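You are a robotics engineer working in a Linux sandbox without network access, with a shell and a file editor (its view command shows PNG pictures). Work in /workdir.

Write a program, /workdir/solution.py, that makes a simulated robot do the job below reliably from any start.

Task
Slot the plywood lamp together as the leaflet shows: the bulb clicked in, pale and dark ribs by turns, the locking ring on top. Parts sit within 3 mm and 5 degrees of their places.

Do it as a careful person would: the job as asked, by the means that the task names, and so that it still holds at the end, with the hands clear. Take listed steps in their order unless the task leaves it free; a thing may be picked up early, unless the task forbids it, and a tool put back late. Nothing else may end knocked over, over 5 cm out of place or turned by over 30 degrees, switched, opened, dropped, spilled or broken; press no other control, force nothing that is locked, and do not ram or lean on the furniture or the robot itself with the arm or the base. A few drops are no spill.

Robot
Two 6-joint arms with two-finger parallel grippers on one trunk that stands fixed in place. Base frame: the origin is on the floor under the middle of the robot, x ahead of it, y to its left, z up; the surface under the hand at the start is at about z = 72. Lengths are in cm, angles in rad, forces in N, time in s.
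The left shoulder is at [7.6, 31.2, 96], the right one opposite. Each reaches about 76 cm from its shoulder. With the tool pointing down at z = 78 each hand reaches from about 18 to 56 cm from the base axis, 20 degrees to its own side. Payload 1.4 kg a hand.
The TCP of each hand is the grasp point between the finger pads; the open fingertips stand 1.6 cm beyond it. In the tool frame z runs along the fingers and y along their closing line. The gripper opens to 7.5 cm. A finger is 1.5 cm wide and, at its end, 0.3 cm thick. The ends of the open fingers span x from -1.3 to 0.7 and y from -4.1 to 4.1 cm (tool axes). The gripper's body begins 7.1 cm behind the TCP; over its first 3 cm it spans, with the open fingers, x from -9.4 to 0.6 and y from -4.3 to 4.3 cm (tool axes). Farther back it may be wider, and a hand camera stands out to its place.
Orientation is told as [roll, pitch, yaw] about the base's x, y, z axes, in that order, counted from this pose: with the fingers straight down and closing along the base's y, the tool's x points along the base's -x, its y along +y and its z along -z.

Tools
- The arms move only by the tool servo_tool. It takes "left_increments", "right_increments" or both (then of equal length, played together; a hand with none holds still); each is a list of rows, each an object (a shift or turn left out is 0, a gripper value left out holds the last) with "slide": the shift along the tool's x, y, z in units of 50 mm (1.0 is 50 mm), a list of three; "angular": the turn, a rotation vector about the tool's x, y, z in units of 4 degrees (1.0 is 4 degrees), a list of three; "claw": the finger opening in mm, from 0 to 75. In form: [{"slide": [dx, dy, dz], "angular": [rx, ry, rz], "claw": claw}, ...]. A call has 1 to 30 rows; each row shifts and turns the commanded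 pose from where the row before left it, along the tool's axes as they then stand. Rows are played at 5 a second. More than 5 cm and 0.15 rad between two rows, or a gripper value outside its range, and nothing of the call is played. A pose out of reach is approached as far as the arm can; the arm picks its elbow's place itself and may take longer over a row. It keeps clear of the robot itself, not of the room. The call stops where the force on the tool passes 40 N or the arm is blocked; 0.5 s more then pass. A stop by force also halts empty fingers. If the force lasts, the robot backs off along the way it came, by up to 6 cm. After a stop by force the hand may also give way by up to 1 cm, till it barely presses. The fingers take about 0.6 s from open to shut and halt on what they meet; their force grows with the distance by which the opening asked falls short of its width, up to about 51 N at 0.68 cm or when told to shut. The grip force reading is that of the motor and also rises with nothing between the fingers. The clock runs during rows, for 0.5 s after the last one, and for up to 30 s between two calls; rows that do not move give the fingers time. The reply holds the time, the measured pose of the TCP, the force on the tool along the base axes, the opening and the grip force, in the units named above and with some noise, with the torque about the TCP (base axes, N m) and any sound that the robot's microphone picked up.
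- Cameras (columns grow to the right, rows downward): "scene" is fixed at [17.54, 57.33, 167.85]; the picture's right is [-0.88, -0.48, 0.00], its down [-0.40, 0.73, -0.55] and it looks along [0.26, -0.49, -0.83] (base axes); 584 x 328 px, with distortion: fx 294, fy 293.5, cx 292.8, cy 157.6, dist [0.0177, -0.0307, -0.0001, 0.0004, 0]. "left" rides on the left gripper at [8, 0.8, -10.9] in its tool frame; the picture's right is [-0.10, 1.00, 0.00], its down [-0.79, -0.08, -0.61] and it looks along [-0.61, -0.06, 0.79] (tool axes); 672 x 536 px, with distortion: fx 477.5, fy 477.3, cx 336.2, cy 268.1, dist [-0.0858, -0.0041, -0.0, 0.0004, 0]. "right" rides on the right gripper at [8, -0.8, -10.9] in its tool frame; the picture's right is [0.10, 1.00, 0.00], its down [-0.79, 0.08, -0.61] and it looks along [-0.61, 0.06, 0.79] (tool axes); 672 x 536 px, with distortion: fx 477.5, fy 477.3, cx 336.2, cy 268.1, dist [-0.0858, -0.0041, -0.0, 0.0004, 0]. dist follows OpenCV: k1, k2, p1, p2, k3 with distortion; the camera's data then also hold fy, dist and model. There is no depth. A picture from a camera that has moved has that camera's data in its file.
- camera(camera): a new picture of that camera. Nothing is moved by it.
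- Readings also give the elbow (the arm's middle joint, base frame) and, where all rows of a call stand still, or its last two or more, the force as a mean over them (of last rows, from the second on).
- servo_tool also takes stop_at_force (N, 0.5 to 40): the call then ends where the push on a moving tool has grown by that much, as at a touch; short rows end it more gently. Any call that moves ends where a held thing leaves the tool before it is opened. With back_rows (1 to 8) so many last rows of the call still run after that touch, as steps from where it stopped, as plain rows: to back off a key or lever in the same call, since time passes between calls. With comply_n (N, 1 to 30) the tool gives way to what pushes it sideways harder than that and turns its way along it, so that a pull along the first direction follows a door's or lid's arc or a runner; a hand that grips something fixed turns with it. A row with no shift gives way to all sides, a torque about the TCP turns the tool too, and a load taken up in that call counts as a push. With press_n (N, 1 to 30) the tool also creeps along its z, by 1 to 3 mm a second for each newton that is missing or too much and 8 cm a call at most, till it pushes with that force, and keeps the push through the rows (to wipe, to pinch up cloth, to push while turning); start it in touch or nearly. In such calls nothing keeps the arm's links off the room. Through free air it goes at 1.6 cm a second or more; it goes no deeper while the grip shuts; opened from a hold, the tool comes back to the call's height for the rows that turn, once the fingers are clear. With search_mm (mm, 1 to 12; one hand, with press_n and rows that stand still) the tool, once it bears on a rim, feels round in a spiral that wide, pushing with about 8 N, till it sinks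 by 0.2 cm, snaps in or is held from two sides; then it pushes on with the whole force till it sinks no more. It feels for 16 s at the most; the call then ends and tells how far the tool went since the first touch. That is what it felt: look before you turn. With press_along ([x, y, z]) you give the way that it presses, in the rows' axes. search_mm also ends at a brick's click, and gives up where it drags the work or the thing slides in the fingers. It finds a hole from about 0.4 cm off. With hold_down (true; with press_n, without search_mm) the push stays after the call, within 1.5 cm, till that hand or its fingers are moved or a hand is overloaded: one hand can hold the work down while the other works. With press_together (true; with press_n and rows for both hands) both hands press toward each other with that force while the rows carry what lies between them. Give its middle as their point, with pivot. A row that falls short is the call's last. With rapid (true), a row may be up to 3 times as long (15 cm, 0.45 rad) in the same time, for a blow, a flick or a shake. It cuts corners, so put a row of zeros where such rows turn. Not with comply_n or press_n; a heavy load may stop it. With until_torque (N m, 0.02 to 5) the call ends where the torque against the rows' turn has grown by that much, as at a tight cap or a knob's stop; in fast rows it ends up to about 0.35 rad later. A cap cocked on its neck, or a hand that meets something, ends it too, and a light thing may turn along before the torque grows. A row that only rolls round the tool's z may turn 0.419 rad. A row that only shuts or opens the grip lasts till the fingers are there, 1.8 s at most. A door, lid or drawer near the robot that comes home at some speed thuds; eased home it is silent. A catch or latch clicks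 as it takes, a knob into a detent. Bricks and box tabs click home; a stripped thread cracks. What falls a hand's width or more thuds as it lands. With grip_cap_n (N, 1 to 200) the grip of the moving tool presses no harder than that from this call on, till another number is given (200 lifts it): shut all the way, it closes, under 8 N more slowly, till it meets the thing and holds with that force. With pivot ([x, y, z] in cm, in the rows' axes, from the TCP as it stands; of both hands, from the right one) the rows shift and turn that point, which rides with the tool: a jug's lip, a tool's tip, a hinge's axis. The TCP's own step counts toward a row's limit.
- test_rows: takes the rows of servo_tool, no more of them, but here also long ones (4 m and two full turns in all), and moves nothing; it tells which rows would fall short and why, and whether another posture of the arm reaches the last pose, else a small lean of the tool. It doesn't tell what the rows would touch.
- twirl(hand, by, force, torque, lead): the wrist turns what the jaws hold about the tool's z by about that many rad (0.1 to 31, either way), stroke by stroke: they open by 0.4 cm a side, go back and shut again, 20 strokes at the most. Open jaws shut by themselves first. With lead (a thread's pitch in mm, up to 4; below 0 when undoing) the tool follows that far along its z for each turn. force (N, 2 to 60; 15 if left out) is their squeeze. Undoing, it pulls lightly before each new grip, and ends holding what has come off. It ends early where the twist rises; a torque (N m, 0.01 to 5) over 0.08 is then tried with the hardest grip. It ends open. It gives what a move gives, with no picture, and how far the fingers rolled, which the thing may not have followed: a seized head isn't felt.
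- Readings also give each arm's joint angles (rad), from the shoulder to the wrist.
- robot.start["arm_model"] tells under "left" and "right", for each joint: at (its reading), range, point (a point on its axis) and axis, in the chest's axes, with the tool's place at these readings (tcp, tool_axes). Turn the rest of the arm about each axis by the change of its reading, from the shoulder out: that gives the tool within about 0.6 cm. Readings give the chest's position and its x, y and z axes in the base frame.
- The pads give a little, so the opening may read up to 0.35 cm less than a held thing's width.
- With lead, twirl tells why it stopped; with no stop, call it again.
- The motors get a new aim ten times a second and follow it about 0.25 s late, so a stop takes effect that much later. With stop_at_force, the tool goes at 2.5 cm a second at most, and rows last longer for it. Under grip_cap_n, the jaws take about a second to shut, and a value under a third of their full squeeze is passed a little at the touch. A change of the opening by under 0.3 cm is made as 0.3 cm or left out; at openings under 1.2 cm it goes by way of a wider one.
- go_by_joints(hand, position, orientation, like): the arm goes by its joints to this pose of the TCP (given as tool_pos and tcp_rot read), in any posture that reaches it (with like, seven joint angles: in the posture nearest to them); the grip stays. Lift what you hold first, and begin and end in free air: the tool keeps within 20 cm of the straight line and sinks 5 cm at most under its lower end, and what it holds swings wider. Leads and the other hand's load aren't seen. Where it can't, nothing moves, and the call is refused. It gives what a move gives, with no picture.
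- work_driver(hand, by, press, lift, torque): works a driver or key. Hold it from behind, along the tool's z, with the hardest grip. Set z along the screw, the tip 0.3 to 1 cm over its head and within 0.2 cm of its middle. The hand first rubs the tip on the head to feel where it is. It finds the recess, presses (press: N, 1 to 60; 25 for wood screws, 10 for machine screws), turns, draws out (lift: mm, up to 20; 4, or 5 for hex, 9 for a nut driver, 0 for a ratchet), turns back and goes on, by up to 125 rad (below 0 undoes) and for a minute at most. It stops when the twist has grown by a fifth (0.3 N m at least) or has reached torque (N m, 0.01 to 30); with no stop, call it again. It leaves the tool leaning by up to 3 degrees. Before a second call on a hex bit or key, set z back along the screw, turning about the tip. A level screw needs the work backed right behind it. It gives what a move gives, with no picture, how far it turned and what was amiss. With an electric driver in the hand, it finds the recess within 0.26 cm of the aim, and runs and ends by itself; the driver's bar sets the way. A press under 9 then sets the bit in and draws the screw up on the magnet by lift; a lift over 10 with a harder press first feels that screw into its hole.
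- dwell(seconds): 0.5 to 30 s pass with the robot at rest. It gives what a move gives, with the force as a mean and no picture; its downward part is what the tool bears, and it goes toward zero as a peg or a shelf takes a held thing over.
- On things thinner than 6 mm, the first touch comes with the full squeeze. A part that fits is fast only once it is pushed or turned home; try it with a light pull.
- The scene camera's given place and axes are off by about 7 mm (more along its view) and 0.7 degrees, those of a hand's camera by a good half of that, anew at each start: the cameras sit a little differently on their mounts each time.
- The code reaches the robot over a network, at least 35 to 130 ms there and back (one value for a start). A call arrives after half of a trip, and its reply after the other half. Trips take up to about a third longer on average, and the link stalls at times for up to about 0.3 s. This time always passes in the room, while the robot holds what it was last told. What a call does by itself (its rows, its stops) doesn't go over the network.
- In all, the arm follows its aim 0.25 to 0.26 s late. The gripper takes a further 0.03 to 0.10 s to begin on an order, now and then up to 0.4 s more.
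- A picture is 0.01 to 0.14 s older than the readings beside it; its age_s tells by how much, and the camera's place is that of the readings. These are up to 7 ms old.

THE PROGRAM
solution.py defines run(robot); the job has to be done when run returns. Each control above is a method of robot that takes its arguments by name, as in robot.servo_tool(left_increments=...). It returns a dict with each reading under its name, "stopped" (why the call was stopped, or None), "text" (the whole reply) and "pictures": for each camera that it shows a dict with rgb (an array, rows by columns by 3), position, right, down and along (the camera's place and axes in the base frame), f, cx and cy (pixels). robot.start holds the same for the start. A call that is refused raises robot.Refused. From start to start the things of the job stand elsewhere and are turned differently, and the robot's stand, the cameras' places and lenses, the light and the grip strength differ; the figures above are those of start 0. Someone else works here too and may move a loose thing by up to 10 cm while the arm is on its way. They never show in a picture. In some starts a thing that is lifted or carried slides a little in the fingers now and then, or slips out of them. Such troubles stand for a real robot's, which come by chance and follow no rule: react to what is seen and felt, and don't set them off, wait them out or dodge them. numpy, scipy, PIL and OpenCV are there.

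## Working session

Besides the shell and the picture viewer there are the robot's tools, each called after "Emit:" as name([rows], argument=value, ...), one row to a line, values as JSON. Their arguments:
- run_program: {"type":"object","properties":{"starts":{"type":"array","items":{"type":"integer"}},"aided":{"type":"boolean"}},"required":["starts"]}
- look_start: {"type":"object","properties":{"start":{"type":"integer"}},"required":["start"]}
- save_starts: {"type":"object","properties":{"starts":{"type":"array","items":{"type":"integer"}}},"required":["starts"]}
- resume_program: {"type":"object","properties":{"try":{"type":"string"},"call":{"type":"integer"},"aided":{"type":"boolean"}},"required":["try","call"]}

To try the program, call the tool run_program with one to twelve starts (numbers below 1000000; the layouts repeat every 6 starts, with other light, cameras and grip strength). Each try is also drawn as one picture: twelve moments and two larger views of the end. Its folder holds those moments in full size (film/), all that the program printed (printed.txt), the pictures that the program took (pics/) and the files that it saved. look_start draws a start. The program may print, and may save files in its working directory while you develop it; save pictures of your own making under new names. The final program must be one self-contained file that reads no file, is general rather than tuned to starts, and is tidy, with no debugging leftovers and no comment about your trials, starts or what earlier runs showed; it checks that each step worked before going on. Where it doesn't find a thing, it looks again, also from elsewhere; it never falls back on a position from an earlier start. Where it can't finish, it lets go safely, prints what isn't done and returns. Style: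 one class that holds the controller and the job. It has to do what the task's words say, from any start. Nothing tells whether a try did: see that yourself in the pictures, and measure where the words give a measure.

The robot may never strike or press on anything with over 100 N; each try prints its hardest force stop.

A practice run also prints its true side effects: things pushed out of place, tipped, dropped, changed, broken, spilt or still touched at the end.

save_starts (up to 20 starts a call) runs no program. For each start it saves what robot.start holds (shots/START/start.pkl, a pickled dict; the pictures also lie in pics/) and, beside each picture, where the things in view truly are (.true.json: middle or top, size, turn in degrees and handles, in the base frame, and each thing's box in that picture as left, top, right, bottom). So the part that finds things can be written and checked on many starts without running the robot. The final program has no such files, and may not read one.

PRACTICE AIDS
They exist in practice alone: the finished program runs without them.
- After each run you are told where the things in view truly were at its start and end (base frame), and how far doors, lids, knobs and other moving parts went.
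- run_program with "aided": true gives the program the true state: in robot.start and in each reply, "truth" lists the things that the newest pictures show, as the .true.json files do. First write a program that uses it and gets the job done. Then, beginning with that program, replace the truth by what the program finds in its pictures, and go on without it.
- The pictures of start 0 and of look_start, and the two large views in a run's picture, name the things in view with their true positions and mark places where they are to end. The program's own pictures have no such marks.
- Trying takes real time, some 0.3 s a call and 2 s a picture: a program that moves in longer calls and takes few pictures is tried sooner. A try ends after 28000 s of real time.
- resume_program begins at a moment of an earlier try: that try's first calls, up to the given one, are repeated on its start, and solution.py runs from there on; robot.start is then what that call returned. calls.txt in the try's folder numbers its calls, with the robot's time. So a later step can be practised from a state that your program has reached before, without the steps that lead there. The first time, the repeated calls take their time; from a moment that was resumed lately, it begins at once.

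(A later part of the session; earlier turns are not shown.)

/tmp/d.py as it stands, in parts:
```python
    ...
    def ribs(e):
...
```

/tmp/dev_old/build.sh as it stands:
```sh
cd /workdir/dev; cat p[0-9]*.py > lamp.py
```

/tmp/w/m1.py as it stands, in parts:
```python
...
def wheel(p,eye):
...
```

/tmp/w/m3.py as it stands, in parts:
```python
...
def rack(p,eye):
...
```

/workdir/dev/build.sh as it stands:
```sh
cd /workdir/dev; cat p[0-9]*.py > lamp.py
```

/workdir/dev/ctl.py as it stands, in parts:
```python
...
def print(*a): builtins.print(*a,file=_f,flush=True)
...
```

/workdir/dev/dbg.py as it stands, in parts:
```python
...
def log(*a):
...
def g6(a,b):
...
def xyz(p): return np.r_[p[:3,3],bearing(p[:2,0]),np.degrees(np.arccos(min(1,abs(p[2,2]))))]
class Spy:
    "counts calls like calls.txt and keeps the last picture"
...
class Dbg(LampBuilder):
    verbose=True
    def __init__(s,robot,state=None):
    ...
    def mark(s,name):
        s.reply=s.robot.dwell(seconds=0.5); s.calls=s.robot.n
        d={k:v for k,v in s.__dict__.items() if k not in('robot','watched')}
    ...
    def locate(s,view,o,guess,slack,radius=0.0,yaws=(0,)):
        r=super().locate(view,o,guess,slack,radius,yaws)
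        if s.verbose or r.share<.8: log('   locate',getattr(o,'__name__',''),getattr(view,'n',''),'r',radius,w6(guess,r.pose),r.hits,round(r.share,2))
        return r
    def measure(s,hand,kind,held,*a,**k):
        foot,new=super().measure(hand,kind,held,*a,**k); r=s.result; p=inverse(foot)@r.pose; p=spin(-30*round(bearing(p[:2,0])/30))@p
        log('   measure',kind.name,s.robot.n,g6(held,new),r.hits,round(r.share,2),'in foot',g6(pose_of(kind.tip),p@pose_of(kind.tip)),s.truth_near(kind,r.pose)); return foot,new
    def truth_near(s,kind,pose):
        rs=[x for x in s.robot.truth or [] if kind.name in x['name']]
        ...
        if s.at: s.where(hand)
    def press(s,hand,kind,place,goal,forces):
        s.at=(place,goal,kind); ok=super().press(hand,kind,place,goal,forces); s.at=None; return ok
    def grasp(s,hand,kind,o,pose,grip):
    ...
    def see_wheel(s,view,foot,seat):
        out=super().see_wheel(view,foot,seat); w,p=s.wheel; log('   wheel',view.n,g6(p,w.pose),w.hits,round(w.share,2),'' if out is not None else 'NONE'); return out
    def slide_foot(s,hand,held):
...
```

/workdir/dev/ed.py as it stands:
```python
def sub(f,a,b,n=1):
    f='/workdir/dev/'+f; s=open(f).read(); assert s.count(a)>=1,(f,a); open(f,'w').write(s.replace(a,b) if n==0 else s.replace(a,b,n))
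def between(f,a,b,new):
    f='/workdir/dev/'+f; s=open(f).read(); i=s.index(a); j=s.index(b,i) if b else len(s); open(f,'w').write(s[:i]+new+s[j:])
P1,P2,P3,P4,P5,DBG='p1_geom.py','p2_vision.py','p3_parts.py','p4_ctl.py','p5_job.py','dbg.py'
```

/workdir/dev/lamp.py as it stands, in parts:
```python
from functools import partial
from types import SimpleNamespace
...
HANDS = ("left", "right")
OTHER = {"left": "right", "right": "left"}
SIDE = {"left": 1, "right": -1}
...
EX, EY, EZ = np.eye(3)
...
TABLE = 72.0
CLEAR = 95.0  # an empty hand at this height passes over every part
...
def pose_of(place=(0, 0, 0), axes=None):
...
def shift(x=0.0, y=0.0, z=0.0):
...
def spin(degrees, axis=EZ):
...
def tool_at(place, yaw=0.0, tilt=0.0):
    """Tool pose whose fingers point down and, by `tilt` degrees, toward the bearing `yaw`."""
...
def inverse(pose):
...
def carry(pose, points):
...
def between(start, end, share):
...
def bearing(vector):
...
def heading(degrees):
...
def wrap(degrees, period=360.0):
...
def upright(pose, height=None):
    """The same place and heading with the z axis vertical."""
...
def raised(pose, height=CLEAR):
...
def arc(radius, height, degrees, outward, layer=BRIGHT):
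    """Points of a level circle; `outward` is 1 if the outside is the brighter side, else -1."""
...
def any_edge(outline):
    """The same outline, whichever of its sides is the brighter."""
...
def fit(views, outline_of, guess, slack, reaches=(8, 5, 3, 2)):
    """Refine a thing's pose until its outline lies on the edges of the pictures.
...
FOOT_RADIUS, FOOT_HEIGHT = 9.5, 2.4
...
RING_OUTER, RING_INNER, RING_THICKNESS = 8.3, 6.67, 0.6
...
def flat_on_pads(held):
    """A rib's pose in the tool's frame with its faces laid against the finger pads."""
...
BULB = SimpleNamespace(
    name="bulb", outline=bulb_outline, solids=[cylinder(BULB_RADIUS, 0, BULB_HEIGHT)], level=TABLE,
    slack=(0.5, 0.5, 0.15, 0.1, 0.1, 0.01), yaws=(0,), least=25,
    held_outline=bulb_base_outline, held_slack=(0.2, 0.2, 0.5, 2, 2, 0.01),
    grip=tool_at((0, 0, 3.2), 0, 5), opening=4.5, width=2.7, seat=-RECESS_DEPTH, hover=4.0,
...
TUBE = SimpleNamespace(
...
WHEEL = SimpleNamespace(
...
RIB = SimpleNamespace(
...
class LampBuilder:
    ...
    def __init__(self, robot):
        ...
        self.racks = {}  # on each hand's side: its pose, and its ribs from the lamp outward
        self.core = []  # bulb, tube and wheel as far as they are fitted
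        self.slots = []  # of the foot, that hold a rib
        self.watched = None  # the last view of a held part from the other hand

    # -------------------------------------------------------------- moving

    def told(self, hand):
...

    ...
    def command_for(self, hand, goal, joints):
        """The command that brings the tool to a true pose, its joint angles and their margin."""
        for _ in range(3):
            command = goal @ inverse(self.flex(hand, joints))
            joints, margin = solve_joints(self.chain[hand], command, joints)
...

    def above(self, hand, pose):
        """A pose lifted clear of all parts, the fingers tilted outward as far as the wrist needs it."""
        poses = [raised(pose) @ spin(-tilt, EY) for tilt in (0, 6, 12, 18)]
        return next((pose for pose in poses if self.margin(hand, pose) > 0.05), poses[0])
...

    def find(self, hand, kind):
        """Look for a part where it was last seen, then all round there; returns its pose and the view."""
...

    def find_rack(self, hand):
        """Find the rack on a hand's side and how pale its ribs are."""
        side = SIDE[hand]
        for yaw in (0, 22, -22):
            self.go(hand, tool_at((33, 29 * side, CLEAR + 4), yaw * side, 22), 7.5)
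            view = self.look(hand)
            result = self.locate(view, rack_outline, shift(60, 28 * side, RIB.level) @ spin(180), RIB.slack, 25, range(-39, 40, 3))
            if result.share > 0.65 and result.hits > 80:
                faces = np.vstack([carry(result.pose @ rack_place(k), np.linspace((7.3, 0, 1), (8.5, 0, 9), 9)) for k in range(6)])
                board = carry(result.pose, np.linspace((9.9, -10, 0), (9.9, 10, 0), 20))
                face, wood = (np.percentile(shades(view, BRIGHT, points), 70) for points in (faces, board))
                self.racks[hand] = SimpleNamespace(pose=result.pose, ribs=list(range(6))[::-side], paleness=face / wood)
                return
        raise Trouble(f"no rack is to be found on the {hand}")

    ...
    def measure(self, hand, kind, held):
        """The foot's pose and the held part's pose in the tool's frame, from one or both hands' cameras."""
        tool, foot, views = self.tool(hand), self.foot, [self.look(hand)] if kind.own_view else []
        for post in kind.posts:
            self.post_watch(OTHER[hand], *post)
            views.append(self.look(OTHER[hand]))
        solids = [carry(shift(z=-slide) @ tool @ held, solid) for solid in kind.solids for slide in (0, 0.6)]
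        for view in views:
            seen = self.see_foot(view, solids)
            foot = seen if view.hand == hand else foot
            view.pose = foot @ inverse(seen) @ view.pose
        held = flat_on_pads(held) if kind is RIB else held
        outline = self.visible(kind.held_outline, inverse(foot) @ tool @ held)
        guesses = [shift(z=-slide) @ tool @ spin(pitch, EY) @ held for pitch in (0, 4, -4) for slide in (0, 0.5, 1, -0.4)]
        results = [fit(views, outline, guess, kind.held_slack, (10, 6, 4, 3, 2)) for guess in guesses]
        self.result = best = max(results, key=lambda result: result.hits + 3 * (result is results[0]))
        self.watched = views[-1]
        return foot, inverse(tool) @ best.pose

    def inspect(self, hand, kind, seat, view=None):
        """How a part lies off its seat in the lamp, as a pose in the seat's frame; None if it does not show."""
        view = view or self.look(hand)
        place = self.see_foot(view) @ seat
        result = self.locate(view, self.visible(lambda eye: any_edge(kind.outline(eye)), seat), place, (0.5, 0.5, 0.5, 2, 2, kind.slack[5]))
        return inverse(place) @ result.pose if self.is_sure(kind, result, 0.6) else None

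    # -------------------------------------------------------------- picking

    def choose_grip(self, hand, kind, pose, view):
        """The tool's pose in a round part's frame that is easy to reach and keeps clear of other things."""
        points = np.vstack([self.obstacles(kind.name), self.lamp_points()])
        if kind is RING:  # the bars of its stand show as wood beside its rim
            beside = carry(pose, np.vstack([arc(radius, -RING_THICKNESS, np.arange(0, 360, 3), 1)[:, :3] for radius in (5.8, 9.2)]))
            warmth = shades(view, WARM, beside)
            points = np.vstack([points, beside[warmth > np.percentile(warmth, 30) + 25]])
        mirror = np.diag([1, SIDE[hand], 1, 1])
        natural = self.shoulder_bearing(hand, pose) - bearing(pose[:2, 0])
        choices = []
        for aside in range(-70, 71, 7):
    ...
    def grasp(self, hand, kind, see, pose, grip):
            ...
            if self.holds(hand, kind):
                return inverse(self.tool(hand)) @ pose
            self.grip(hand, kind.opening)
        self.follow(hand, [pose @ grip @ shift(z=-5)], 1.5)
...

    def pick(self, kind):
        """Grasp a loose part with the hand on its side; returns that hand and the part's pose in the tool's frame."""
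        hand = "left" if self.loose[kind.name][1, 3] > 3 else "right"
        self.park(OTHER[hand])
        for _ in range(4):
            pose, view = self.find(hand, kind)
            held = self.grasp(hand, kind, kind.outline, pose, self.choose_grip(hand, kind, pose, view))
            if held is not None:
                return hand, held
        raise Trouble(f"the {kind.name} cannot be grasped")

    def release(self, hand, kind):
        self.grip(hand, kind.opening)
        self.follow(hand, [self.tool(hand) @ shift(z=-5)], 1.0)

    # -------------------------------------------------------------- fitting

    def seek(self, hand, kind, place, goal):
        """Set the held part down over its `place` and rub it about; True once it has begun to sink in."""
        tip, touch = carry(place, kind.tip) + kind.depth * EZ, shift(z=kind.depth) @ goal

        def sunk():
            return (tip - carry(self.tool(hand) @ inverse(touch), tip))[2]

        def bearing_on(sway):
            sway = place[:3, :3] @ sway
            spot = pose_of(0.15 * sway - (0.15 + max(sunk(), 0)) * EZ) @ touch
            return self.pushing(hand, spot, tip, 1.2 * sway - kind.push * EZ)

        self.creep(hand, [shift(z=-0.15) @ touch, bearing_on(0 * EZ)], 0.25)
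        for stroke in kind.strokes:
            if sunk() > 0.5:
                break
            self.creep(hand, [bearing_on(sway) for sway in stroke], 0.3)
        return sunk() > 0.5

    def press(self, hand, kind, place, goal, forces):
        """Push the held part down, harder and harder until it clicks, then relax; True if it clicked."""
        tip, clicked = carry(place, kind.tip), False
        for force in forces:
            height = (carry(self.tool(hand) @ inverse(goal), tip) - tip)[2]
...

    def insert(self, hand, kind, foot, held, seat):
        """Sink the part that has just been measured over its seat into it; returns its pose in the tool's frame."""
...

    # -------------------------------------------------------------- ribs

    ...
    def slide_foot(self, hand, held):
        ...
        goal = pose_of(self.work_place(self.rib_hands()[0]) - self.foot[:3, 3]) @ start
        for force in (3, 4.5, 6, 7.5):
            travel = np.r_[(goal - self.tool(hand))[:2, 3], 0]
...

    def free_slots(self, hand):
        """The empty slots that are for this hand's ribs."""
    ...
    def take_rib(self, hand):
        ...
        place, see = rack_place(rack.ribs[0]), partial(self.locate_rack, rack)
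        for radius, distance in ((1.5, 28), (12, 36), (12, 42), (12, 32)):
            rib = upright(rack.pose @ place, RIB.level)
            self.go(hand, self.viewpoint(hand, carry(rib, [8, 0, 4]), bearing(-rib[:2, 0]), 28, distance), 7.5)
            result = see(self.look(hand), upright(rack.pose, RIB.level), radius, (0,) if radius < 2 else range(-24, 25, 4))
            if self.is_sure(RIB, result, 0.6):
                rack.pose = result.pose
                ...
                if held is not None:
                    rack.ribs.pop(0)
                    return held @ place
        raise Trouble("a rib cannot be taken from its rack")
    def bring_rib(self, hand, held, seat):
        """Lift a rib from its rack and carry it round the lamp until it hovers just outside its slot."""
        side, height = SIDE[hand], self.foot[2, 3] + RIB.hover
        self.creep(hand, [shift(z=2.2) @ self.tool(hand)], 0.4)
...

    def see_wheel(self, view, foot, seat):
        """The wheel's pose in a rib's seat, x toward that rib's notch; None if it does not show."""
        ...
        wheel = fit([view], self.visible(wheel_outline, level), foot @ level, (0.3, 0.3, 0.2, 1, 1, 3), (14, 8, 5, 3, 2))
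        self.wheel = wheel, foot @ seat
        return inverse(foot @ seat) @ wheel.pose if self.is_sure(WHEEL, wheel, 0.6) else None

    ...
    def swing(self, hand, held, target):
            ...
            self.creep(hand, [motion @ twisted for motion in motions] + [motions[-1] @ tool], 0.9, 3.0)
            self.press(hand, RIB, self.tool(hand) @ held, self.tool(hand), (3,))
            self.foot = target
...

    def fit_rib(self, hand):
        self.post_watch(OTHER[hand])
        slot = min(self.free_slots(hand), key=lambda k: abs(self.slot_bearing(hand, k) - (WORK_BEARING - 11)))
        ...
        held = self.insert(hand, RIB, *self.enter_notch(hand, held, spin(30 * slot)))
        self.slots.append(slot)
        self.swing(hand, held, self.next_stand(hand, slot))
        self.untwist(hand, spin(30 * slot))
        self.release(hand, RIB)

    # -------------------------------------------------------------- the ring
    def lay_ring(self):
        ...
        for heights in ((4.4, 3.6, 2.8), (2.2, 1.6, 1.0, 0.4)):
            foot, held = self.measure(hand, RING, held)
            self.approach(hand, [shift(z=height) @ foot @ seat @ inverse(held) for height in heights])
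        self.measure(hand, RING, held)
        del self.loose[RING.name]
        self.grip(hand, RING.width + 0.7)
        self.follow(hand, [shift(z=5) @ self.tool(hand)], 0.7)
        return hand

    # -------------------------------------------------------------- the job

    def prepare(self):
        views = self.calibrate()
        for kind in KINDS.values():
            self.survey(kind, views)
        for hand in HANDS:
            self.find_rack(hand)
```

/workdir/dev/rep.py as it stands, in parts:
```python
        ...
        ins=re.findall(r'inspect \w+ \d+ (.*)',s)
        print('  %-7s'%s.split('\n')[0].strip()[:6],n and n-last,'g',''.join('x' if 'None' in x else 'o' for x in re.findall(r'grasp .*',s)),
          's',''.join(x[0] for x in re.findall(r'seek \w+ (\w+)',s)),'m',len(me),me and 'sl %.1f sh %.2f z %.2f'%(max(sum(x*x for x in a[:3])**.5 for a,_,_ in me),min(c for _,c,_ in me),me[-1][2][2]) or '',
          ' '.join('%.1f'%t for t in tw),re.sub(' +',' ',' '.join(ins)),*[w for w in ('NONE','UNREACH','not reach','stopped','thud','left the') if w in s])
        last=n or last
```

```bash
cd /workdir/dev && python3 - <<'E'
from ed import *
# ---- controller
sub(P4,"        self.watched = None","        self.load = None  # the part in a hand: that hand, the part's kind and the way it has come\n        self.watched = None")
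sub(P4,'''    def above(self, hand, pose):
        """A pose lifted clear of all parts, the fingers tilted outward as far as the wrist needs it."""
        poses = [raised(pose) @ spin(-tilt, EY) for tilt in (0, 6, 12, 18)]''','''    def above(self, hand, pose, height=CLEAR):
        """A pose lifted clear of all parts, the fingers tilted outward as far as the wrist needs it."""
        poses = [raised(pose, height) @ spin(-tilt, EY) for tilt in (0, 6, 12, 18)]''')
sub(P4,"        self.core = []  # bulb, tube and wheel as far as they are fitted\n","        self.fitted = []  # the kinds of the parts that are in the lamp, ribs apart\n")
sub(P4,'''    # -------------------------------------------------------------- moving
''','''    @property
    def core(self):
        return CORE[:len(self.fitted)]

    # -------------------------------------------------------------- moving
''')
# ---- finding
between(P5,"    def find(self, hand, kind):","    def find_rack",'''    def look_at(self, hand, target, distance):
        """A view of a spot on the table from above all parts; None if the hand cannot get there."""
        yaw = self.shoulder_bearing(hand, pose_of(target))
        for tilt in (25, 35) if target[0] > 48 else (8, 20):
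            goal = self.viewpoint(hand, target, yaw, tilt, distance)
            if self.reaches(hand, self.route(hand, goal)):
                self.go(hand, goal, 7.5)
                return self.look(hand)
        return None

    def sweep(self, kind):
        """Look over the whole table for a part."""
        for hand in HANDS[::-1]:
            self.park(OTHER[hand])
            for x, y in ((33, 15), (37, 32), (56, 25), (58, 6), (44, 14), (32, 0)):
                view = self.look_at(hand, np.array([x, y * SIDE[hand], TABLE]), 36)
                self.survey(kind, [view] if view else [])
                if kind.name in self.loose:
                    return
        raise Trouble(f"the {kind.name} is not to be found")

    def find(self, hand, kind):
        """Look for a part where it was last seen, then all round there; returns the view that shows it, or None."""
        last = upright(self.loose.pop(kind.name), kind.level)
        across = heading(self.shoulder_bearing(hand, last) + 90)
        for aside, distance in ((0, 28), (0, 38), (9, 36), (-9, 36)):
            view = self.look_at(hand, np.r_[last[:2, 3], (TABLE + kind.level) / 2] + aside * across, distance)
            result = view and self.locate(view, kind.outline, last, kind.slack, 14, kind.yaws)
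            if view and self.is_sure(kind, result):
                self.loose[kind.name] = result.pose
                return view
        return None

''')
between(P5,"        tool, foot, views = self.tool(hand)","    # -------------------------------------------------------------- picking",'''        tool, foot, views = self.tool(hand), self.foot, [self.look(hand)] if kind.own_view else []
        for post in kind.posts:
            self.post_watch(OTHER[hand], *post)
            views.append(self.look(OTHER[hand]))
        self.watched = views[-1]
        solids = [carry(shift(z=-slide) @ tool @ held, solid) for solid in kind.solids for slide in (0, 0.6)]
        for view in views:
            seen = self.see_foot(view, solids)
            foot = seen if view.hand == hand else foot
            view.pose = foot @ inverse(seen) @ view.pose
        held = flat_on_pads(held) if kind is RIB else held
        outline = self.visible(kind.held_outline, inverse(foot) @ tool @ held)
        for pitches, slides in (((0, 4, -4), (0, 0.5, 1, -0.4)), (range(-12, 13, 3), np.arange(-1, 3, 0.5))):
            guesses = [shift(z=-slide) @ tool @ spin(pitch, EY) @ held for pitch in pitches for slide in slides]
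            results = [fit(views, outline, guess, kind.held_slack, (10, 6, 4, 3, 2)) for guess in guesses]
            best = max(results, key=lambda result: result.hits + 3 * (result is results[0]))
            if best.share > 0.52:
                break
        if best.share < 0.35 or not self.holds(hand, kind):
            raise Trouble(f"the {kind.name} is not in the fingers as it was")
        return foot, inverse(tool) @ best.pose

    def inspect(self, hand, kind, seat):
        """How a part lies off its seat in the lamp, as a pose in the seat's frame."""
        outline = self.visible(lambda eye: any_edge(kind.outline(eye)), seat)
        for post in (kind.posts[-1], (70, 10), (35, 12)):
            self.post_watch(hand, *post)
            view = self.look(hand)
            place = self.see_foot(view) @ seat
            result = max((self.locate(view, outline, place @ shift(z=height), (0.5, 0.5, 0.5, 2, 2, kind.slack[5]))
                          for height in (0, 0.6, 1.2)), key=lambda result: result.hits)
            if self.is_sure(kind, result, 0.6):
                return inverse(place) @ result.pose
        raise Trouble(f"the {kind.name} is not in its place")

''')
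# ---- picking
sub(P5,'''                return inverse(self.tool(hand)) @ pose
''','''                self.load = SimpleNamespace(hand=hand, kind=kind, trail=[self.tool(hand)])
                return inverse(self.tool(hand)) @ pose
''')
between(P5,"    def pick(self, kind):","    # -------------------------------------------------------------- fitting",'''    def pick(self, kind):
        """Grasp a loose part with the hand on its side; returns that hand and the part's pose in the tool's frame."""
        def see(view, guess, radius):
            return self.locate(view, kind.outline, guess, kind.slack, radius)

        for _ in range(4):
            if kind.name not in self.loose:
                self.sweep(kind)
            hand = "left" if self.loose[kind.name][1, 3] > 3 else "right"
            self.park(OTHER[hand])
            view = self.find(hand, kind)
            if view:
                pose = self.loose[kind.name]
                held = self.grasp(hand, kind, see, pose, self.choose_grip(hand, kind, pose, view))
                if held is not None:
                    return hand, held
        raise Trouble(f"the {kind.name} cannot be grasped")

    def convey(self, hand, path, step=2.0):
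        """Carry the held part along a path, and remember the way back."""
        self.follow(hand, path, step)
        self.load.trail += path

    def release(self):
        hand, kind, self.load = self.load.hand, self.load.kind, None
        self.grip(hand, kind.opening)
        self.follow(hand, [self.tool(hand) @ shift(z=-5)], 1.0)

    def let_go(self):
        """Free the hand: a part that is not fitted goes back along its way and is set down where it was picked."""
        if self.load is None:
            return
        hand, kind, trail = self.load.hand, self.load.kind, self.load.trail
        if trail and self.holds(hand, kind):
            self.move(hand, [raised(self.tool(hand), trail[-1][2, 3])] + trail[:0:-1], 1.5, rest=1)
            self.move(hand, trail[:1], 0.3, 1.5, rest=1, stop_at_force=8)
        self.release()

''')
# ---- fitting
sub(P5,'''    def press(self, hand, kind, place, goal, forces):
        """Push the held part down, harder and harder until it clicks, then relax; True if it clicked."""
        tip, clicked = carry(place, kind.tip), False
''','''    def press(self, hand, tip, goal, forces):
        """Push down at `tip`, harder and harder until something clicks, then relax; True if it clicked."""
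        clicked = False
''')
between(P5,"    def insert(self","    # -------------------------------------------------------------- ribs",'''    def is_home(self, hand, kind, foot, held, seat):
        """Whether a part that does not click has sunk all the way."""
        if kind is not TUBE:  # both ends of a seated tube are hidden
            foot, held = self.measure(hand, kind, held)
        height = carry(inverse(foot @ seat) @ self.tool(hand) @ held, kind.tip)[2] - kind.tip[2]
        return height < (0.5 if kind is TUBE else 0.3)

    def insert(self, hand, kind, foot, held, seat):
        """Sink the part that has just been measured over its seat into it; returns its pose in the tool's frame."""
        for offset in ((0, 0), (0, 0.1), (0, -0.1), (0.12, 0), (-0.12, 0), (0.1, 0.2), (0.1, -0.2), (0.25, 0), (0, 0)):
            place = foot @ seat @ shift(*offset)
            goal = place @ inverse(held)
            self.approach(hand, [shift(z=kind.depth + height) @ goal for height in (0.75, 0.5, 0.25)])
            if self.seek(hand, kind, place, goal):
                clicked = self.press(hand, carry(place, kind.tip), goal, kind.home)
                if clicked if kind is BULB else self.is_home(hand, kind, foot, held, seat):
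                    self.load.trail = []
                    return held
            self.creep(hand, [self.tool(hand), shift(z=kind.depth + 1.2) @ goal])
            foot, held = self.measure(hand, kind, held)
        raise Trouble(f"the {kind.name} does not go into its place")

    def bring(self, hand, kind, held, seat):
        """Carry a round part over its seat; returns the seat, turned by slots to suit the arm."""
        def hover(seat):
            return shift(z=kind.hover) @ self.foot @ seat @ inverse(held)

        def merit(seat):
            aside = wrap(bearing(-hover(seat)[:2, 0]) - self.shoulder_bearing(hand, self.foot))
            return min(self.margin(hand, hover(seat)), 0.2) - abs(aside) / 500

        seat = max((seat @ spin(30 * k) for k in range(12)), key=merit)
        lifted = self.above(hand, self.aim(hand), hover(seat)[2, 3])
        self.convey(hand, [shift(z=2) @ self.aim(hand), lifted, hover(seat)])
        return seat

    def fit_core(self, kind):
        """Fit the bulb, the tube or the wheel."""
        hand, held = self.pick(kind)
        seat = self.bring(hand, kind, held, shift(z=kind.seat))
        foot, held = self.measure(hand, kind, held)
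        heights = np.linspace(kind.hover - 0.4, kind.depth + 1.4, 3)
        self.approach(hand, [shift(z=height) @ foot @ seat @ inverse(held) for height in heights], 0.8)
        held = self.insert(hand, kind, *self.measure(hand, kind, held), seat)
        del self.loose[kind.name]
        if kind is BULB:
            self.slide_foot(hand, held)
        self.release()
        if np.linalg.norm(self.inspect(OTHER[hand], kind, seat)[:3, 3]) > 0.7:
            raise Trouble(f"the {kind.name} is not in its place")
        self.fitted.append(kind)

''')
# ---- ribs
between(P5,"        for force in (3, 4.5, 6, 7.5):","    def free_slots",'''        if np.linalg.norm((goal - start)[:2, 3]) < 1.2:
            return
        for force in (4.5, 6, 7, 8, 9):
            travel = np.r_[(goal - self.tool(hand))[:2, 3], 0]
            if np.linalg.norm(travel) > 0.8:
                point, push = carry(self.tool(hand) @ held, FOOT_HEIGHT * EZ), force * heading(bearing(travel)) - EZ
                self.creep(hand, [self.pushing(hand, pose, point, push) for pose in (pose_of(-travel) @ goal, goal)], 0.5)
        self.press(hand, carry(self.tool(hand) @ held, BULB.tip), self.tool(hand), (15, 26))
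        self.foot = shift(*(self.tool(hand) - start)[:2, 3]) @ self.foot

''')
sub(P5,'''        for radius, distance in ((1.5, 28), (12, 36), (12, 42), (12, 32)):''','''        for radius, distance in ((5, 28), (12, 36), (12, 42), (12, 32)):''')
sub(P5,'''radius, (0,) if radius < 2 else range(-24, 25, 4))
            if self.is_sure(RIB, result, 0.6):''','''radius, (0,) if radius < 6 else range(-24, 25, 4))
            if self.is_sure(RIB, result, 0.64):''')
sub(P5,"                    rack.ribs.pop(0)\n","")
between(P5,"        side, height = SIDE[hand], self.foot[2, 3] + RIB.hover","    def see_wheel",'''        side = SIDE[hand]
        self.creep(hand, [shift(z=2.2) @ self.tool(hand)], 0.4)
        lifted = upright(self.tool(hand) @ held, self.foot[2, 3] + RIB.hover + 1)
        first = inverse(self.foot @ seat) @ lifted @ shift(6.3)
        edge = carry(first, [5.2, 0, 0])
        knots = np.linspace((np.hypot(*edge[:2]), bearing(edge), bearing(first[:2, 0]), 1), (11.5, -30 * side, -20 * side, 1), 4)
        knots = [*knots, (10.2, -12 * side, -8 * side, 0.7), (7.8, 10 * side, 0, 0), (7.7, 2 * side, 0, 0)]
        path = [self.foot @ seat @ pose_of(radius * heading(angle) + (RIB.hover + height) * EZ) @ spin(yaw) @ shift(-5.2)
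                for radius, angle, yaw, height in knots]
        self.convey(hand, [rib @ inverse(held) for rib in [lifted] + path])

''')
sub(P5,"        self.wheel = wheel, foot @ seat\n","")
sub(P5,"self.press(hand, RIB, self.tool(hand) @ held, self.tool(hand), (3,))","self.press(hand, carry(self.tool(hand) @ held, RIB.tip), self.tool(hand), (3,))")
sub(P5,'''        for _ in range(3):
            view = self.look(OTHER[hand])''','''        for _ in range(6):
            view = self.look(OTHER[hand])''')
sub(P5,"        self.slots.append(slot)\n","        self.slots.append(slot)\n        self.racks[hand].ribs.pop(0)\n")
sub(P5,"        self.release(hand, RIB)\n","        self.release()\n")
between(P5,"        self.measure(hand, RING, held)\n        del self.loose",None,'''        del self.loose[RING.name]
        self.load = None
        self.grip(hand, RING.width + 0.7)
        self.follow(hand, [shift(z=5) @ self.tool(hand)], 0.7)
        self.seat_ring(hand)
        self.fitted.append(RING)

    def seat_ring(self, hand):
        """Check that the ring lies on the ribs' shoulders, and press it down with shut fingers where it stands proud."""
        seat, rim = shift(z=RING.seat), arc((RING_INNER + RING_OUTER) / 2, 0, np.arange(15, 360, 30), 1)[:, :3]
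        for force in (3, 5, 8, 8, 12, 12):
            self.park(hand)
            spots = carry(self.inspect(OTHER[hand], RING, seat), rim)
            if spots[:, 2].max() < 0.28:
                return
            spot = carry(self.foot @ seat, spots[spots[:, 2].argmax()])
            goal = tool_at(spot, self.shoulder_bearing(hand, self.foot) + 20 * SIDE[hand], 30) @ shift(-0.6, 0, -1.62)
            self.go(hand, shift(z=3) @ goal, 0)
            self.approach(hand, [shift(z=height) @ goal for height in (1.5, 0.6, 0)])
            self.press(hand, spot, goal, (force / 2, force))
        raise Trouble("the ring does not go down")

    # -------------------------------------------------------------- the job

    def prepare(self):
        views = self.calibrate()
        for hand in HANDS:
            self.find_rack(hand)
        for kind in KINDS.values():
            self.survey(kind, views)
            if kind.name not in self.loose:
                self.sweep(kind)

    def steps_left(self):
        """The leaflet's steps that are not done yet, each with its name."""
        steps = [] if len(self.racks) == 2 else [("finding the parts", self.prepare)]
        steps += [(kind.name, partial(self.fit_core, kind)) for kind in (BULB, TUBE, WHEEL) if kind not in self.fitted]
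        steps += [(f"rib {k + 1}", partial(self.fit_rib, k // 6)) for k in range(len(self.slots), 12)]
        return steps + [(RING.name, self.lay_ring)] * (RING not in self.fitted)

    def build(self):
        """Do the steps in order, each again after a trouble, and leave the hands empty and clear."""
        troubles = 0
        while self.steps_left() and troubles < 5:
            name, step = self.steps_left()[0]
            try:
                step()
            except (Trouble, self.robot.Refused) as trouble:
                print(f"{name}: {trouble}")
                troubles += 1
                with suppress(Trouble, self.robot.Refused):
                    self.let_go()
        for hand in sorted(HANDS, key=lambda hand: -self.tool(hand)[2, 3]):
            with suppress(Trouble, self.robot.Refused):
                self.park(hand)
        left = ", ".join(name for name, _ in self.steps_left())
        print(f"Not done: {left}." if left else "The lamp is built.")


def run(robot):
    LampBuilder(robot).build()
''')
sub(P5,"    def fit_rib(self, hand):\n",'''    def fit_rib(self, shade):
        """Fit the next pale (0) or dark (1) rib, and turn the lamp for the one after it."""
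        hand = self.rib_hands()[shade]
''')
sub(P1,"from functools import partial","from contextlib import suppress\nfrom functools import partial")
sub(P5,"if kind not in self.fitted]","if kind.name not in self.fitted]")
sub(P5,"(RING not in self.fitted)","(RING.name not in self.fitted)")
sub(P5,"self.fitted.append(kind)","self.fitted.append(kind.name)")
sub(P5,"self.fitted.append(RING)","self.fitted.append(RING.name)")
sub(P4,"the kinds of the parts that are in the lamp","the names of the parts that are in the lamp")
# ---- dev logging
between(DBG,"    def measure(s,","    def truth_near",'''    def measure(s,hand,kind,held,*a,**k):
        foot,new=super().measure(hand,kind,held,*a,**k); pose=s.tool(hand)@new; r=min(FITS[-72:],key=lambda r: np.abs(r.pose-pose).max()); p=inverse(foot)@pose; p=spin(-30*round(bearing(p[:2,0])/30))@p
        log('   measure',kind.name,s.robot.n,g6(held,new),r.hits,round(r.share,2),'in foot',g6(pose_of(kind.tip),p@pose_of(kind.tip)),s.truth_near(kind,pose)); return foot,new
''')
sub(DBG,"class Spy:",'''FITS=[]; _fit=lamp.fit
def _spyfit(*a,**k):
    r=_fit(*a,**k); FITS.append(r); del FITS[:-100]; return r
lamp.fit=_spyfit
class Spy:''')
sub(DBG,'''    def press(s,hand,kind,place,goal,forces):
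        s.at=(place,goal,kind); ok=super().press(hand,kind,place,goal,forces); s.at=None; return ok''','''    def press(s,hand,tip,goal,forces):
        s.at=(pose_of(tip),goal,BULB); ok=super().press(hand,tip,goal,forces); s.at=None; return ok
    def steps_left(s):
        def wrap_(name,step):
            def f():
                log('=====',name,time.process_time())
                try: step()
                except Exception as e: log('TROUBLE',s.robot.n,e); s.at=None; raise
                finally: log('  foot',xyz(s.foot)[:4])
                s.mark(name.replace(' ',''))
            return f
        return [(n,wrap_(n,f)) for n,f in super().steps_left()]
    def prepare(s):
        super().prepare(); log({k:xyz(p)[:3] for k,p in s.loose.items()},[(xyz(r.pose)[:4],round(r.paleness,2)) for r in s.racks.values()])
    def locate_rack(s,rack,view,*a):
        r=super().locate_rack(rack,view,*a); log('   rack',view.n,xyz(r.pose),r.hits,round(r.share,2)); return r
    def sweep(s,kind):
        log('  SWEEP',kind.name); super().sweep(kind)''')
sub(DBG,"w,p=s.wheel;","w,p=FITS[-1],foot@seat;")
sub(DBG,"        s.reply=s.robot.dwell(seconds=0.5); s.calls=s.robot.n","        s.calls=s.robot.n")
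sub(DBG,"if s.verbose or r.share<.8:","if s.verbose or r.share<.66:")
E
sed -i 's/^    verbose=True/    verbose=False/' dbg.py
cat > full_dev.py <<'E'
import sys; sys.path.insert(0,'/workdir/dev')
from dbg import *
def run(robot):
    Dbg(robot).build()
E
sh build.sh; cp full_dev.py ../solution.py; python3 -m pyflakes lamp.py 2>&1 | head; python3 -c "import dbg"; grep -n "self.core\b *=" lamp.py; sed -n '/def prepare/,/def steps_left/p' lamp.py
```

```text
python3.13: No module named pyflakes
    def prepare(self):
        views = self.calibrate()
        for hand in HANDS:
            self.find_rack(hand)
        for kind in KINDS.values():
            self.survey(kind, views)
            if kind.name not in self.loose:
                self.sweep(kind)

    def steps_left(self):
```

```bash
cd /workdir/dev && python3 - <<'E'
from ed import *
between(P5,"            result = max((self.locate(view, outline, place @ shift(z=height)","        raise Trouble(f\"the {kind.name} is not in its place\")",'''            for height in (0, 0.7, 1.4):
                result = self.locate(view, outline, place @ shift(z=height), (0.5, 0.5, 0.5, 2, 2, kind.slack[5]))
                if self.is_sure(kind, result, 0.6):
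                    return inverse(place) @ result.pose
''')
sub(P5,"        for force in (3, 5, 8, 8, 12, 12):","        for force, limit in ((3, 0.25), (5, 0.28), (8, 0.3), (12, 0.35), (12, 0.4)):")
sub(P5,"spots[:, 2].max() < 0.28","spots[:, 2].max() < limit")
import re
s=open('rep.py').read()
s=s.replace("'NONE','UNREACH'","'TROUBLE','SWEEP','NONE','UNREACH'").replace("s.split('\\n')[0].strip()[:6]","s.split('\\n')[0].strip()[:6]")
open('rep.py','w').write(s)
E
sh build.sh; python3 - <<'E'
import ast,builtins
src=open('/workdir/dev/lamp.py').read(); t=ast.parse(src)
defined=set(dir(builtins))
for n in ast.walk(t):
    if isinstance(n,(ast.FunctionDef,ast.ClassDef)): defined.add(n.name)
    elif isinstance(n,ast.Name) and isinstance(n.ctx,ast.Store): defined.add(n.id)
    elif isinstance(n,ast.arg): defined.add(n.arg)
    elif isinstance(n,ast.alias): defined.add((n.asname or n.name).split('.')[0])
    elif isinstance(n,ast.ExceptHandler) and n.name: defined.add(n.name)
print({n.id for n in ast.walk(t) if isinstance(n,ast.Name) and n.id not in defined})
attrs={n.attr for n in ast.walk(t) if isinstance(n,ast.Attribute) and isinstance(n.value,ast.Name) and n.value.id=='self'}
st={n.attr for n in ast.walk(t) if isinstance(n,ast.Attribute) and isinstance(n.ctx,ast.Store)}
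print(attrs-st-defined)
used={n.id for n in ast.walk(t) if isinstance(n,ast.Name) and isinstance(n.ctx,ast.Load)}|{n.attr for n in ast.walk(t) if isinstance(n,ast.Attribute)}
print('unused',[n.name for n in ast.walk(t) if isinstance(n,ast.FunctionDef) and n.name not in used],[n.id for b in t.body if isinstance(b,ast.Assign) for n in ast.walk(b) if isinstance(n,ast.Name) and isinstance(n.ctx,ast.Store) and n.id not in used])
E
```

```text
set()
set()
unused ['lean_of', 'run', '__init__'] ['PIN_TOP']
```

Emit:
run_program(starts=[7,8,9,10,11,12], aided=true)

```text
start 7: the program ran to its end; ended at 1075 s after 759 calls; force stops 0; side effects: none; picture: runs/025_start7/film.png
truly, at the start (base frame, cm): lamp foot middle [42.8, -1.0, 73.2], turned -86.0 degrees; diffuser tube middle [62.9, -3.8, 80.0], turned -103.0 degrees; notched wheel middle [34.6, -29.9, 73.7], turned -59.0 degrees; pale rib middle [53.6, 30.5, 81.9], turned -156.0 degrees; pale rib middle [55.1, 27.2, 81.9], turned -156.0 degrees; pale rib middle [56.6, 23.9, 81.9], turned -156.0 degrees; pale rib middle [58.1, 20.6, 81.9], turned -156.0 degrees; pale rib middle [59.6, 17.4, 81.9], turned -156.0 degrees; pale rib middle [61.0, 14.1, 81.9], turned -156.0 degrees; dark rib middle [51.0, -25.6, 81.9], turned -179.0 degrees; dark rib middle [51.1, -29.2, 81.9], turned -179.0 degrees; dark rib middle [51.2, -32.8, 81.9], turned -179.0 degrees; dark rib middle [51.3, -36.4, 81.9], turned -179.0 degrees; dark rib middle [51.3, -40.0, 81.9], turned -179.0 degrees; dark rib middle [51.4, -43.6, 81.9], turned -179.0 degrees; locking ring middle [37.2, 22.1, 73.3], turned -102.0 degrees
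truly, at the end (base frame, cm): lamp foot middle [44.5, -2.0, 73.2], turned -87.0 degrees; diffuser tube middle [44.5, -1.9, 81.0], turned -102.0 degrees; notched wheel middle [44.5, -2.0, 89.9], turned -28.0 degrees; pale rib middle [44.2, 5.8, 82.4], turned 92.0 degrees; pale rib middle [51.0, 2.2, 82.4], turned 32.0 degrees; pale rib middle [51.3, -5.5, 82.4], turned -28.0 degrees; pale rib middle [44.8, -9.7, 82.4], turned -87.0 degrees; pale rib middle [38.0, -6.1, 82.4], turned -148.0 degrees; pale rib middle [37.6, 1.6, 82.4], turned 152.0 degrees; dark rib middle [36.7, -2.3, 82.4], turned -178.0 degrees; dark rib middle [40.3, 4.6, 82.4], turned 122.0 degrees; dark rib middle [48.1, 4.9, 82.4], turned 62.0 degrees; dark rib middle [52.2, -1.6, 82.4], turned 2.0 degrees; dark rib middle [48.6, -8.5, 82.4], turned -58.0 degrees; dark rib middle [40.9, -8.8, 82.4], turned -117.0 degrees; locking ring middle [44.5, -1.9, 90.5], turned -64.0 degrees
The lamp is built.

start 8: the program ran to its end; ended at 1071 s after 741 calls; force stops 0; side effects: none; picture: runs/025_start8/film.png
truly, at the start (base frame, cm): lamp foot middle [43.5, -2.8, 73.2], turned -83.0 degrees; diffuser tube middle [58.9, -13.8, 80.0], turned -105.0 degrees; notched wheel middle [37.0, -30.2, 73.7], turned -76.0 degrees; pale rib middle [52.9, 31.2, 81.9], turned -161.0 degrees; pale rib middle [54.1, 27.8, 81.9], turned -161.0 degrees; pale rib middle [55.3, 24.4, 81.9], turned -161.0 degrees; pale rib middle [56.5, 20.9, 81.9], turned -161.0 degrees; pale rib middle [57.6, 17.5, 81.9], turned -161.0 degrees; pale rib middle [58.8, 14.1, 81.9], turned -161.0 degrees; dark rib middle [50.6, -27.1, 81.9], turned -162.0 degrees; dark rib middle [51.7, -30.5,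 81.9], turned -162.0 degrees; dark rib middle [52.8, -33.9, 81.9], turned -162.0 degrees; dark rib middle [53.9, -37.3, 81.9], turned -162.0 degrees; dark rib middle [55.0, -40.8, 81.9], turned -162.0 degrees; dark rib middle [56.1, -44.2, 81.9], turned -162.0 degrees; locking ring middle [37.5, 23.8, 73.3], turned -94.0 degrees
truly, at the end (base frame, cm): lamp foot middle [44.5, -3.6, 73.2], turned -86.0 degrees; diffuser tube middle [44.6, -3.6, 81.0], turned -102.0 degrees; pale rib middle [44.0, 4.1, 82.5], turned 93.0 degrees; pale rib middle [50.9, 0.7, 82.5], turned 34.0 degrees; pale rib middle [51.5, -7.0, 82.5], turned -26.0 degrees; pale rib middle [45.1, -11.3, 82.5], turned -86.0 degrees; dark rib middle [40.2, 2.8, 82.5], turned 124.0 degrees; dark rib middle [48.0, 3.3, 82.5], turned 64.0 degrees; dark rib middle [52.2, -3.1, 82.5], turned 4.0 degrees; dark rib middle [48.8, -10.0, 82.5], turned -56.0 degrees; dark rib middle [41.2, -10.6, 82.5], turned -115.0 degrees; locking ring middle [44.5, -3.5, 90.5], turned -28.0 degrees; ring rest middle [37.4, 23.8, 72.5], turned -94.0 degrees; rib block middle [53.8, -35.0, 72.9], turned -72.0 degrees; rib block middle [55.9, 23.6, 72.9], turned -71.0 degrees
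The lamp is built.

start 9: the program ran to its end; ended at 490 s after 366 calls; force stops 0; side effects: none; picture: runs/025_start9/film.png
truly, at the start (base frame, cm): lamp foot middle [39.6, -4.5, 73.2], turned -92.0 degrees; diffuser tube middle [56.7, -9.0, 80.0], turned -60.0 degrees; notched wheel middle [37.9, -30.1, 73.7], turned -91.0 degrees; pale rib middle [53.7, 33.9, 81.9], turned 175.0 degrees; pale rib middle [53.4, 30.3, 81.9], turned 175.0 degrees; pale rib middle [53.1, 26.7, 81.9], turned 175.0 degrees; pale rib middle [52.9, 23.1, 81.9], turned 175.0 degrees; pale rib middle [52.6, 19.5, 81.9], turned 175.0 degrees; pale rib middle [52.3, 15.9, 81.9], turned 175.0 degrees; dark rib middle [49.7, -20.3, 81.9], turned -175.0 degrees; dark rib middle [50.0, -23.9, 81.9], turned -175.0 degrees; dark rib middle [50.4, -27.5, 81.9], turned -175.0 degrees; dark rib middle [50.7, -31.1, 81.9], turned -175.0 degrees; dark rib middle [51.0, -34.6, 81.9], turned -175.0 degrees; dark rib middle [51.4, -38.2, 81.9], turned -175.0 degrees; locking ring middle [38.1, 24.6, 73.3], turned -91.0 degrees
truly, at the end (base frame, cm): lamp foot middle [42.3, -2.4, 73.2], turned -94.0 degrees; diffuser tube middle [56.7, -9.0, 80.0], turned -60.0 degrees; notched wheel middle [37.9, -30.1, 73.7], turned -91.0 degrees; pale rib middle [53.7, 33.9, 81.9], turned 175.0 degrees; pale rib middle [53.4, 30.3, 81.9], turned 175.0 degrees; pale rib middle [53.1, 26.7, 81.9], turned 175.0 degrees; pale rib middle [52.9, 23.1, 81.9], turned 175.0 degrees; pale rib middle [52.6, 19.5, 81.9], turned 175.0 degrees; pale rib middle [52.3, 15.9, 81.9], turned 175.0 degrees; dark rib middle [49.7, -20.3, 81.9], turned -175.0 degrees; dark rib middle [50.0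, -23.9, 81.9], turned -175.0 degrees; dark rib middle [50.4, -27.5, 81.9], turned -175.0 degrees; dark rib middle [50.7, -31.1, 81.9], turned -175.0 degrees; dark rib middle [51.0, -34.6, 81.9], turned -175.0 degrees; dark rib middle [51.4, -38.2, 81.9], turned -175.0 degrees; locking ring middle [38.1, 24.6, 73.3], turned -91.0 degrees
bulb: the bulb does not go into its place
bulb: the bulb is not in its place
bulb: the bulb is not to be found
bulb: the bulb is not to be found
bulb: the bulb is not to be found
Not done: bulb, tube, wheel, rib 1, rib 2, rib 3, rib 4, rib 5, rib 6, rib 7, rib 8, rib 9, rib 10, rib 11, rib 12, ring.

start 10: the program ran to its end; ended at 294 s after 237 calls; force stops 0; side effects: none; picture: runs/025_start10/film.png
truly, at the start (base frame, cm): lamp foot middle [43.3, -3.1, 73.2], turned -104.0 degrees; diffuser tube middle [61.4, -14.8, 80.0], turned -124.0 degrees; notched wheel middle [35.2, -29.4, 73.7], turned -87.0 degrees; pale rib middle [52.7, 33.1, 81.9], turned -171.0 degrees; pale rib middle [53.3, 29.6, 81.9], turned -171.0 degrees; pale rib middle [53.8, 26.0, 81.9], turned -171.0 degrees; pale rib middle [54.4, 22.5, 81.9], turned -171.0 degrees; pale rib middle [55.0, 18.9, 81.9], turned -171.0 degrees; pale rib middle [55.6, 15.4, 81.9], turned -171.0 degrees; dark rib middle [50.1, -24.8, 81.9], turned -177.0 degrees; dark rib middle [50.3, -28.4, 81.9], turned -177.0 degrees; dark rib middle [50.5, -32.0, 81.9], turned -177.0 degrees; dark rib middle [50.6, -35.6, 81.9], turned -177.0 degrees; dark rib middle [50.8, -39.1, 81.9], turned -177.0 degrees; dark rib middle [51.0, -42.7, 81.9], turned -177.0 degrees; locking ring middle [35.8, 20.5, 73.3], turned -83.0 degrees
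truly, at the end (base frame, cm): lamp foot middle [43.3, -3.1, 73.2], turned -104.0 degrees; diffuser tube middle [61.4, -14.8, 80.0], turned -124.0 degrees; notched wheel middle [35.2, -29.4, 73.7], turned -87.0 degrees; pale rib middle [52.7, 33.1, 81.9], turned -171.0 degrees; pale rib middle [53.3, 29.6, 81.9], turned -171.0 degrees; pale rib middle [53.8, 26.0, 81.9], turned -171.0 degrees; pale rib middle [54.4, 22.5, 81.9], turned -171.0 degrees; pale rib middle [55.0, 18.9, 81.9], turned -171.0 degrees; pale rib middle [55.6, 15.4, 81.9], turned -171.0 degrees; dark rib middle [50.1, -24.8, 81.9], turned -177.0 degrees; dark rib middle [50.3, -28.4, 81.9], turned -177.0 degrees; dark rib middle [50.5, -32.0, 81.9], turned -177.0 degrees; dark rib middle [50.6, -35.6, 81.9], turned -177.0 degrees; dark rib middle [50.8, -39.1, 81.9], turned -177.0 degrees; dark rib middle [51.0, -42.7, 81.9], turned -177.0 degrees; locking ring middle [35.8, 20.5, 73.3], turned -83.0 degrees
bulb: the bulb is not in its place
bulb: the bulb is not to be found
bulb: the bulb is not to be found
bulb: the bulb is not to be found
bulb: the bulb is not to be found
Not done: bulb, tube, wheel, rib 1, rib 2, rib 3, rib 4, rib 5, rib 6, rib 7, rib 8, rib 9, rib 10, rib 11, rib 12, ring.

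start 11: the program ran to its end; ended at 1110 s after 741 calls; force stops 0; side effects: none; picture: runs/025_start11/film.png
truly, at the start (base frame, cm): lamp foot middle [41.2, -2.1, 73.2], turned -101.0 degrees; diffuser tube middle [59.6, -2.8, 80.0], turned -73.0 degrees; notched wheel middle [38.5, -34.1, 73.7], turned -84.0 degrees; pale rib middle [54.3, 34.9, 81.9], turned -179.0 degrees; pale rib middle [54.4, 31.3, 81.9], turned -179.0 degrees; pale rib middle [54.5, 27.7, 81.9], turned -179.0 degrees; pale rib middle [54.6, 24.1, 81.9], turned -179.0 degrees; pale rib middle [54.7, 20.5, 81.9], turned -179.0 degrees; pale rib middle [54.8, 16.9, 81.9], turned -179.0 degrees; dark rib middle [50.0, -24.3, 81.9], turned -180.0 degrees; dark rib middle [50.0, -27.9, 81.9], turned -180.0 degrees; dark rib middle [50.1, -31.5, 81.9], turned -180.0 degrees; dark rib middle [50.1, -35.1, 81.9], turned -180.0 degrees; dark rib middle [50.1, -38.7, 81.9], turned -180.0 degrees; dark rib middle [50.1, -42.3, 81.9], turned -180.0 degrees; locking ring middle [39.9, 22.3, 73.3], turned -78.0 degrees
truly, at the end (base frame, cm): lamp foot middle [45.1, -2.6, 73.2], turned -122.0 degrees; diffuser tube middle [45.0, -2.6, 81.0], turned -75.0 degrees; notched wheel middle [45.0, -2.7, 89.9], turned -62.0 degrees; pale rib middle [49.2, 3.9, 82.4], turned 58.0 degrees; pale rib middle [52.8, -3.0, 82.4], turned -3.0 degrees; pale rib middle [48.6, -9.5, 82.4], turned -62.0 degrees; pale rib middle [40.9, -9.2, 82.4], turned -122.0 degrees; pale rib middle [37.3, -2.3, 82.4], turned 177.0 degrees; pale rib middle [41.5, 4.2, 82.4], turned 118.0 degrees; dark rib middle [38.5, 1.5, 82.4], turned 147.0 degrees; dark rib middle [45.4, 5.1, 82.4], turned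 87.0 degrees; dark rib middle [51.9, 1.0, 82.4], turned 27.0 degrees; dark rib middle [51.6, -6.8, 82.4], turned -33.0 degrees; dark rib middle [44.8, -10.3, 82.4], turned -92.0 degrees; dark rib middle [37.1, -43.0, 74.3], turned 4.0 degrees; locking ring middle [39.9, 22.3, 73.3], turned -78.0 degrees
rib 12: the lamp's foot is not to be seen
rib 12: a rib does not go into the wheel's notch
rib 12: a rib cannot be taken from its rack
rib 12: a rib cannot be taken from its rack
rib 12: a rib cannot be taken from its rack
Not done: rib 12, ring.

start 12: the program ran to its end; ended at 291 s after 235 calls; force stops 0; side effects: none; picture: runs/025_start12/film.png
truly, at the start (base frame, cm): lamp foot middle [43.8, -4.6, 73.2], turned -92.0 degrees; diffuser tube middle [62.9, -6.5, 80.0], turned -101.0 degrees; notched wheel middle [36.1, -30.0, 73.7], turned -76.0 degrees; pale rib middle [56.8, 34.2, 81.9], turned 167.0 degrees; pale rib middle [56.0, 30.7, 81.9], turned 167.0 degrees; pale rib middle [55.1, 27.2, 81.9], turned 167.0 degrees; pale rib middle [54.3, 23.7, 81.9], turned 167.0 degrees; pale rib middle [53.5, 20.2, 81.9], turned 167.0 degrees; pale rib middle [52.7, 16.7, 81.9], turned 167.0 degrees; dark rib middle [51.6, -22.4, 81.9], turned -172.0 degrees; dark rib middle [52.1, -25.9, 81.9], turned -172.0 degrees; dark rib middle [52.7, -29.5, 81.9], turned -172.0 degrees; dark rib middle [53.2, -33.1, 81.9], turned -172.0 degrees; dark rib middle [53.7, -36.6, 81.9], turned -172.0 degrees; dark rib middle [54.2, -40.2, 81.9], turned -172.0 degrees; locking ring middle [34.5, 20.8, 73.3], turned -83.0 degrees
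truly, at the end (base frame, cm): lamp foot middle [44.5, -3.3, 73.2], turned -92.0 degrees; diffuser tube middle [62.9, -6.5, 80.0], turned -101.0 degrees; notched wheel middle [36.1, -30.0, 73.7], turned -76.0 degrees; pale rib middle [56.0, 30.7, 81.9], turned 167.0 degrees; pale rib middle [55.1, 27.2, 81.9], turned 167.0 degrees; pale rib middle [54.3, 23.7, 81.9], turned 167.0 degrees; pale rib middle [53.5, 20.2, 81.9], turned 167.0 degrees; pale rib middle [52.7, 16.7, 81.9], turned 167.0 degrees; dark rib middle [51.6, -22.4, 81.9], turned -172.0 degrees; dark rib middle [52.1, -25.9, 81.9], turned -172.0 degrees; dark rib middle [52.7, -29.5, 81.9], turned -172.0 degrees; dark rib middle [53.2, -33.1, 81.9], turned -172.0 degrees; dark rib middle [53.7, -36.6, 81.9], turned -172.0 degrees; dark rib middle [54.2, -40.2, 81.9], turned -172.0 degrees; locking ring middle [34.5, 20.8, 73.3], turned -83.0 degrees; lamp bulb middle [44.5, -3.3, 75.3], turned -92.0 degrees
bulb: the bulb is not in its place
bulb: the bulb is not to be found
bulb: the bulb is not to be found
bulb: the bulb is not to be found
bulb: the bulb is not to be found
Not done: bulb, tube, wheel, rib 1, rib 2, rib 3, rib 4, rib 5, rib 6, rib 7, rib 8, rib 9, rib 10, rib 11, rib 12, ring.
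```

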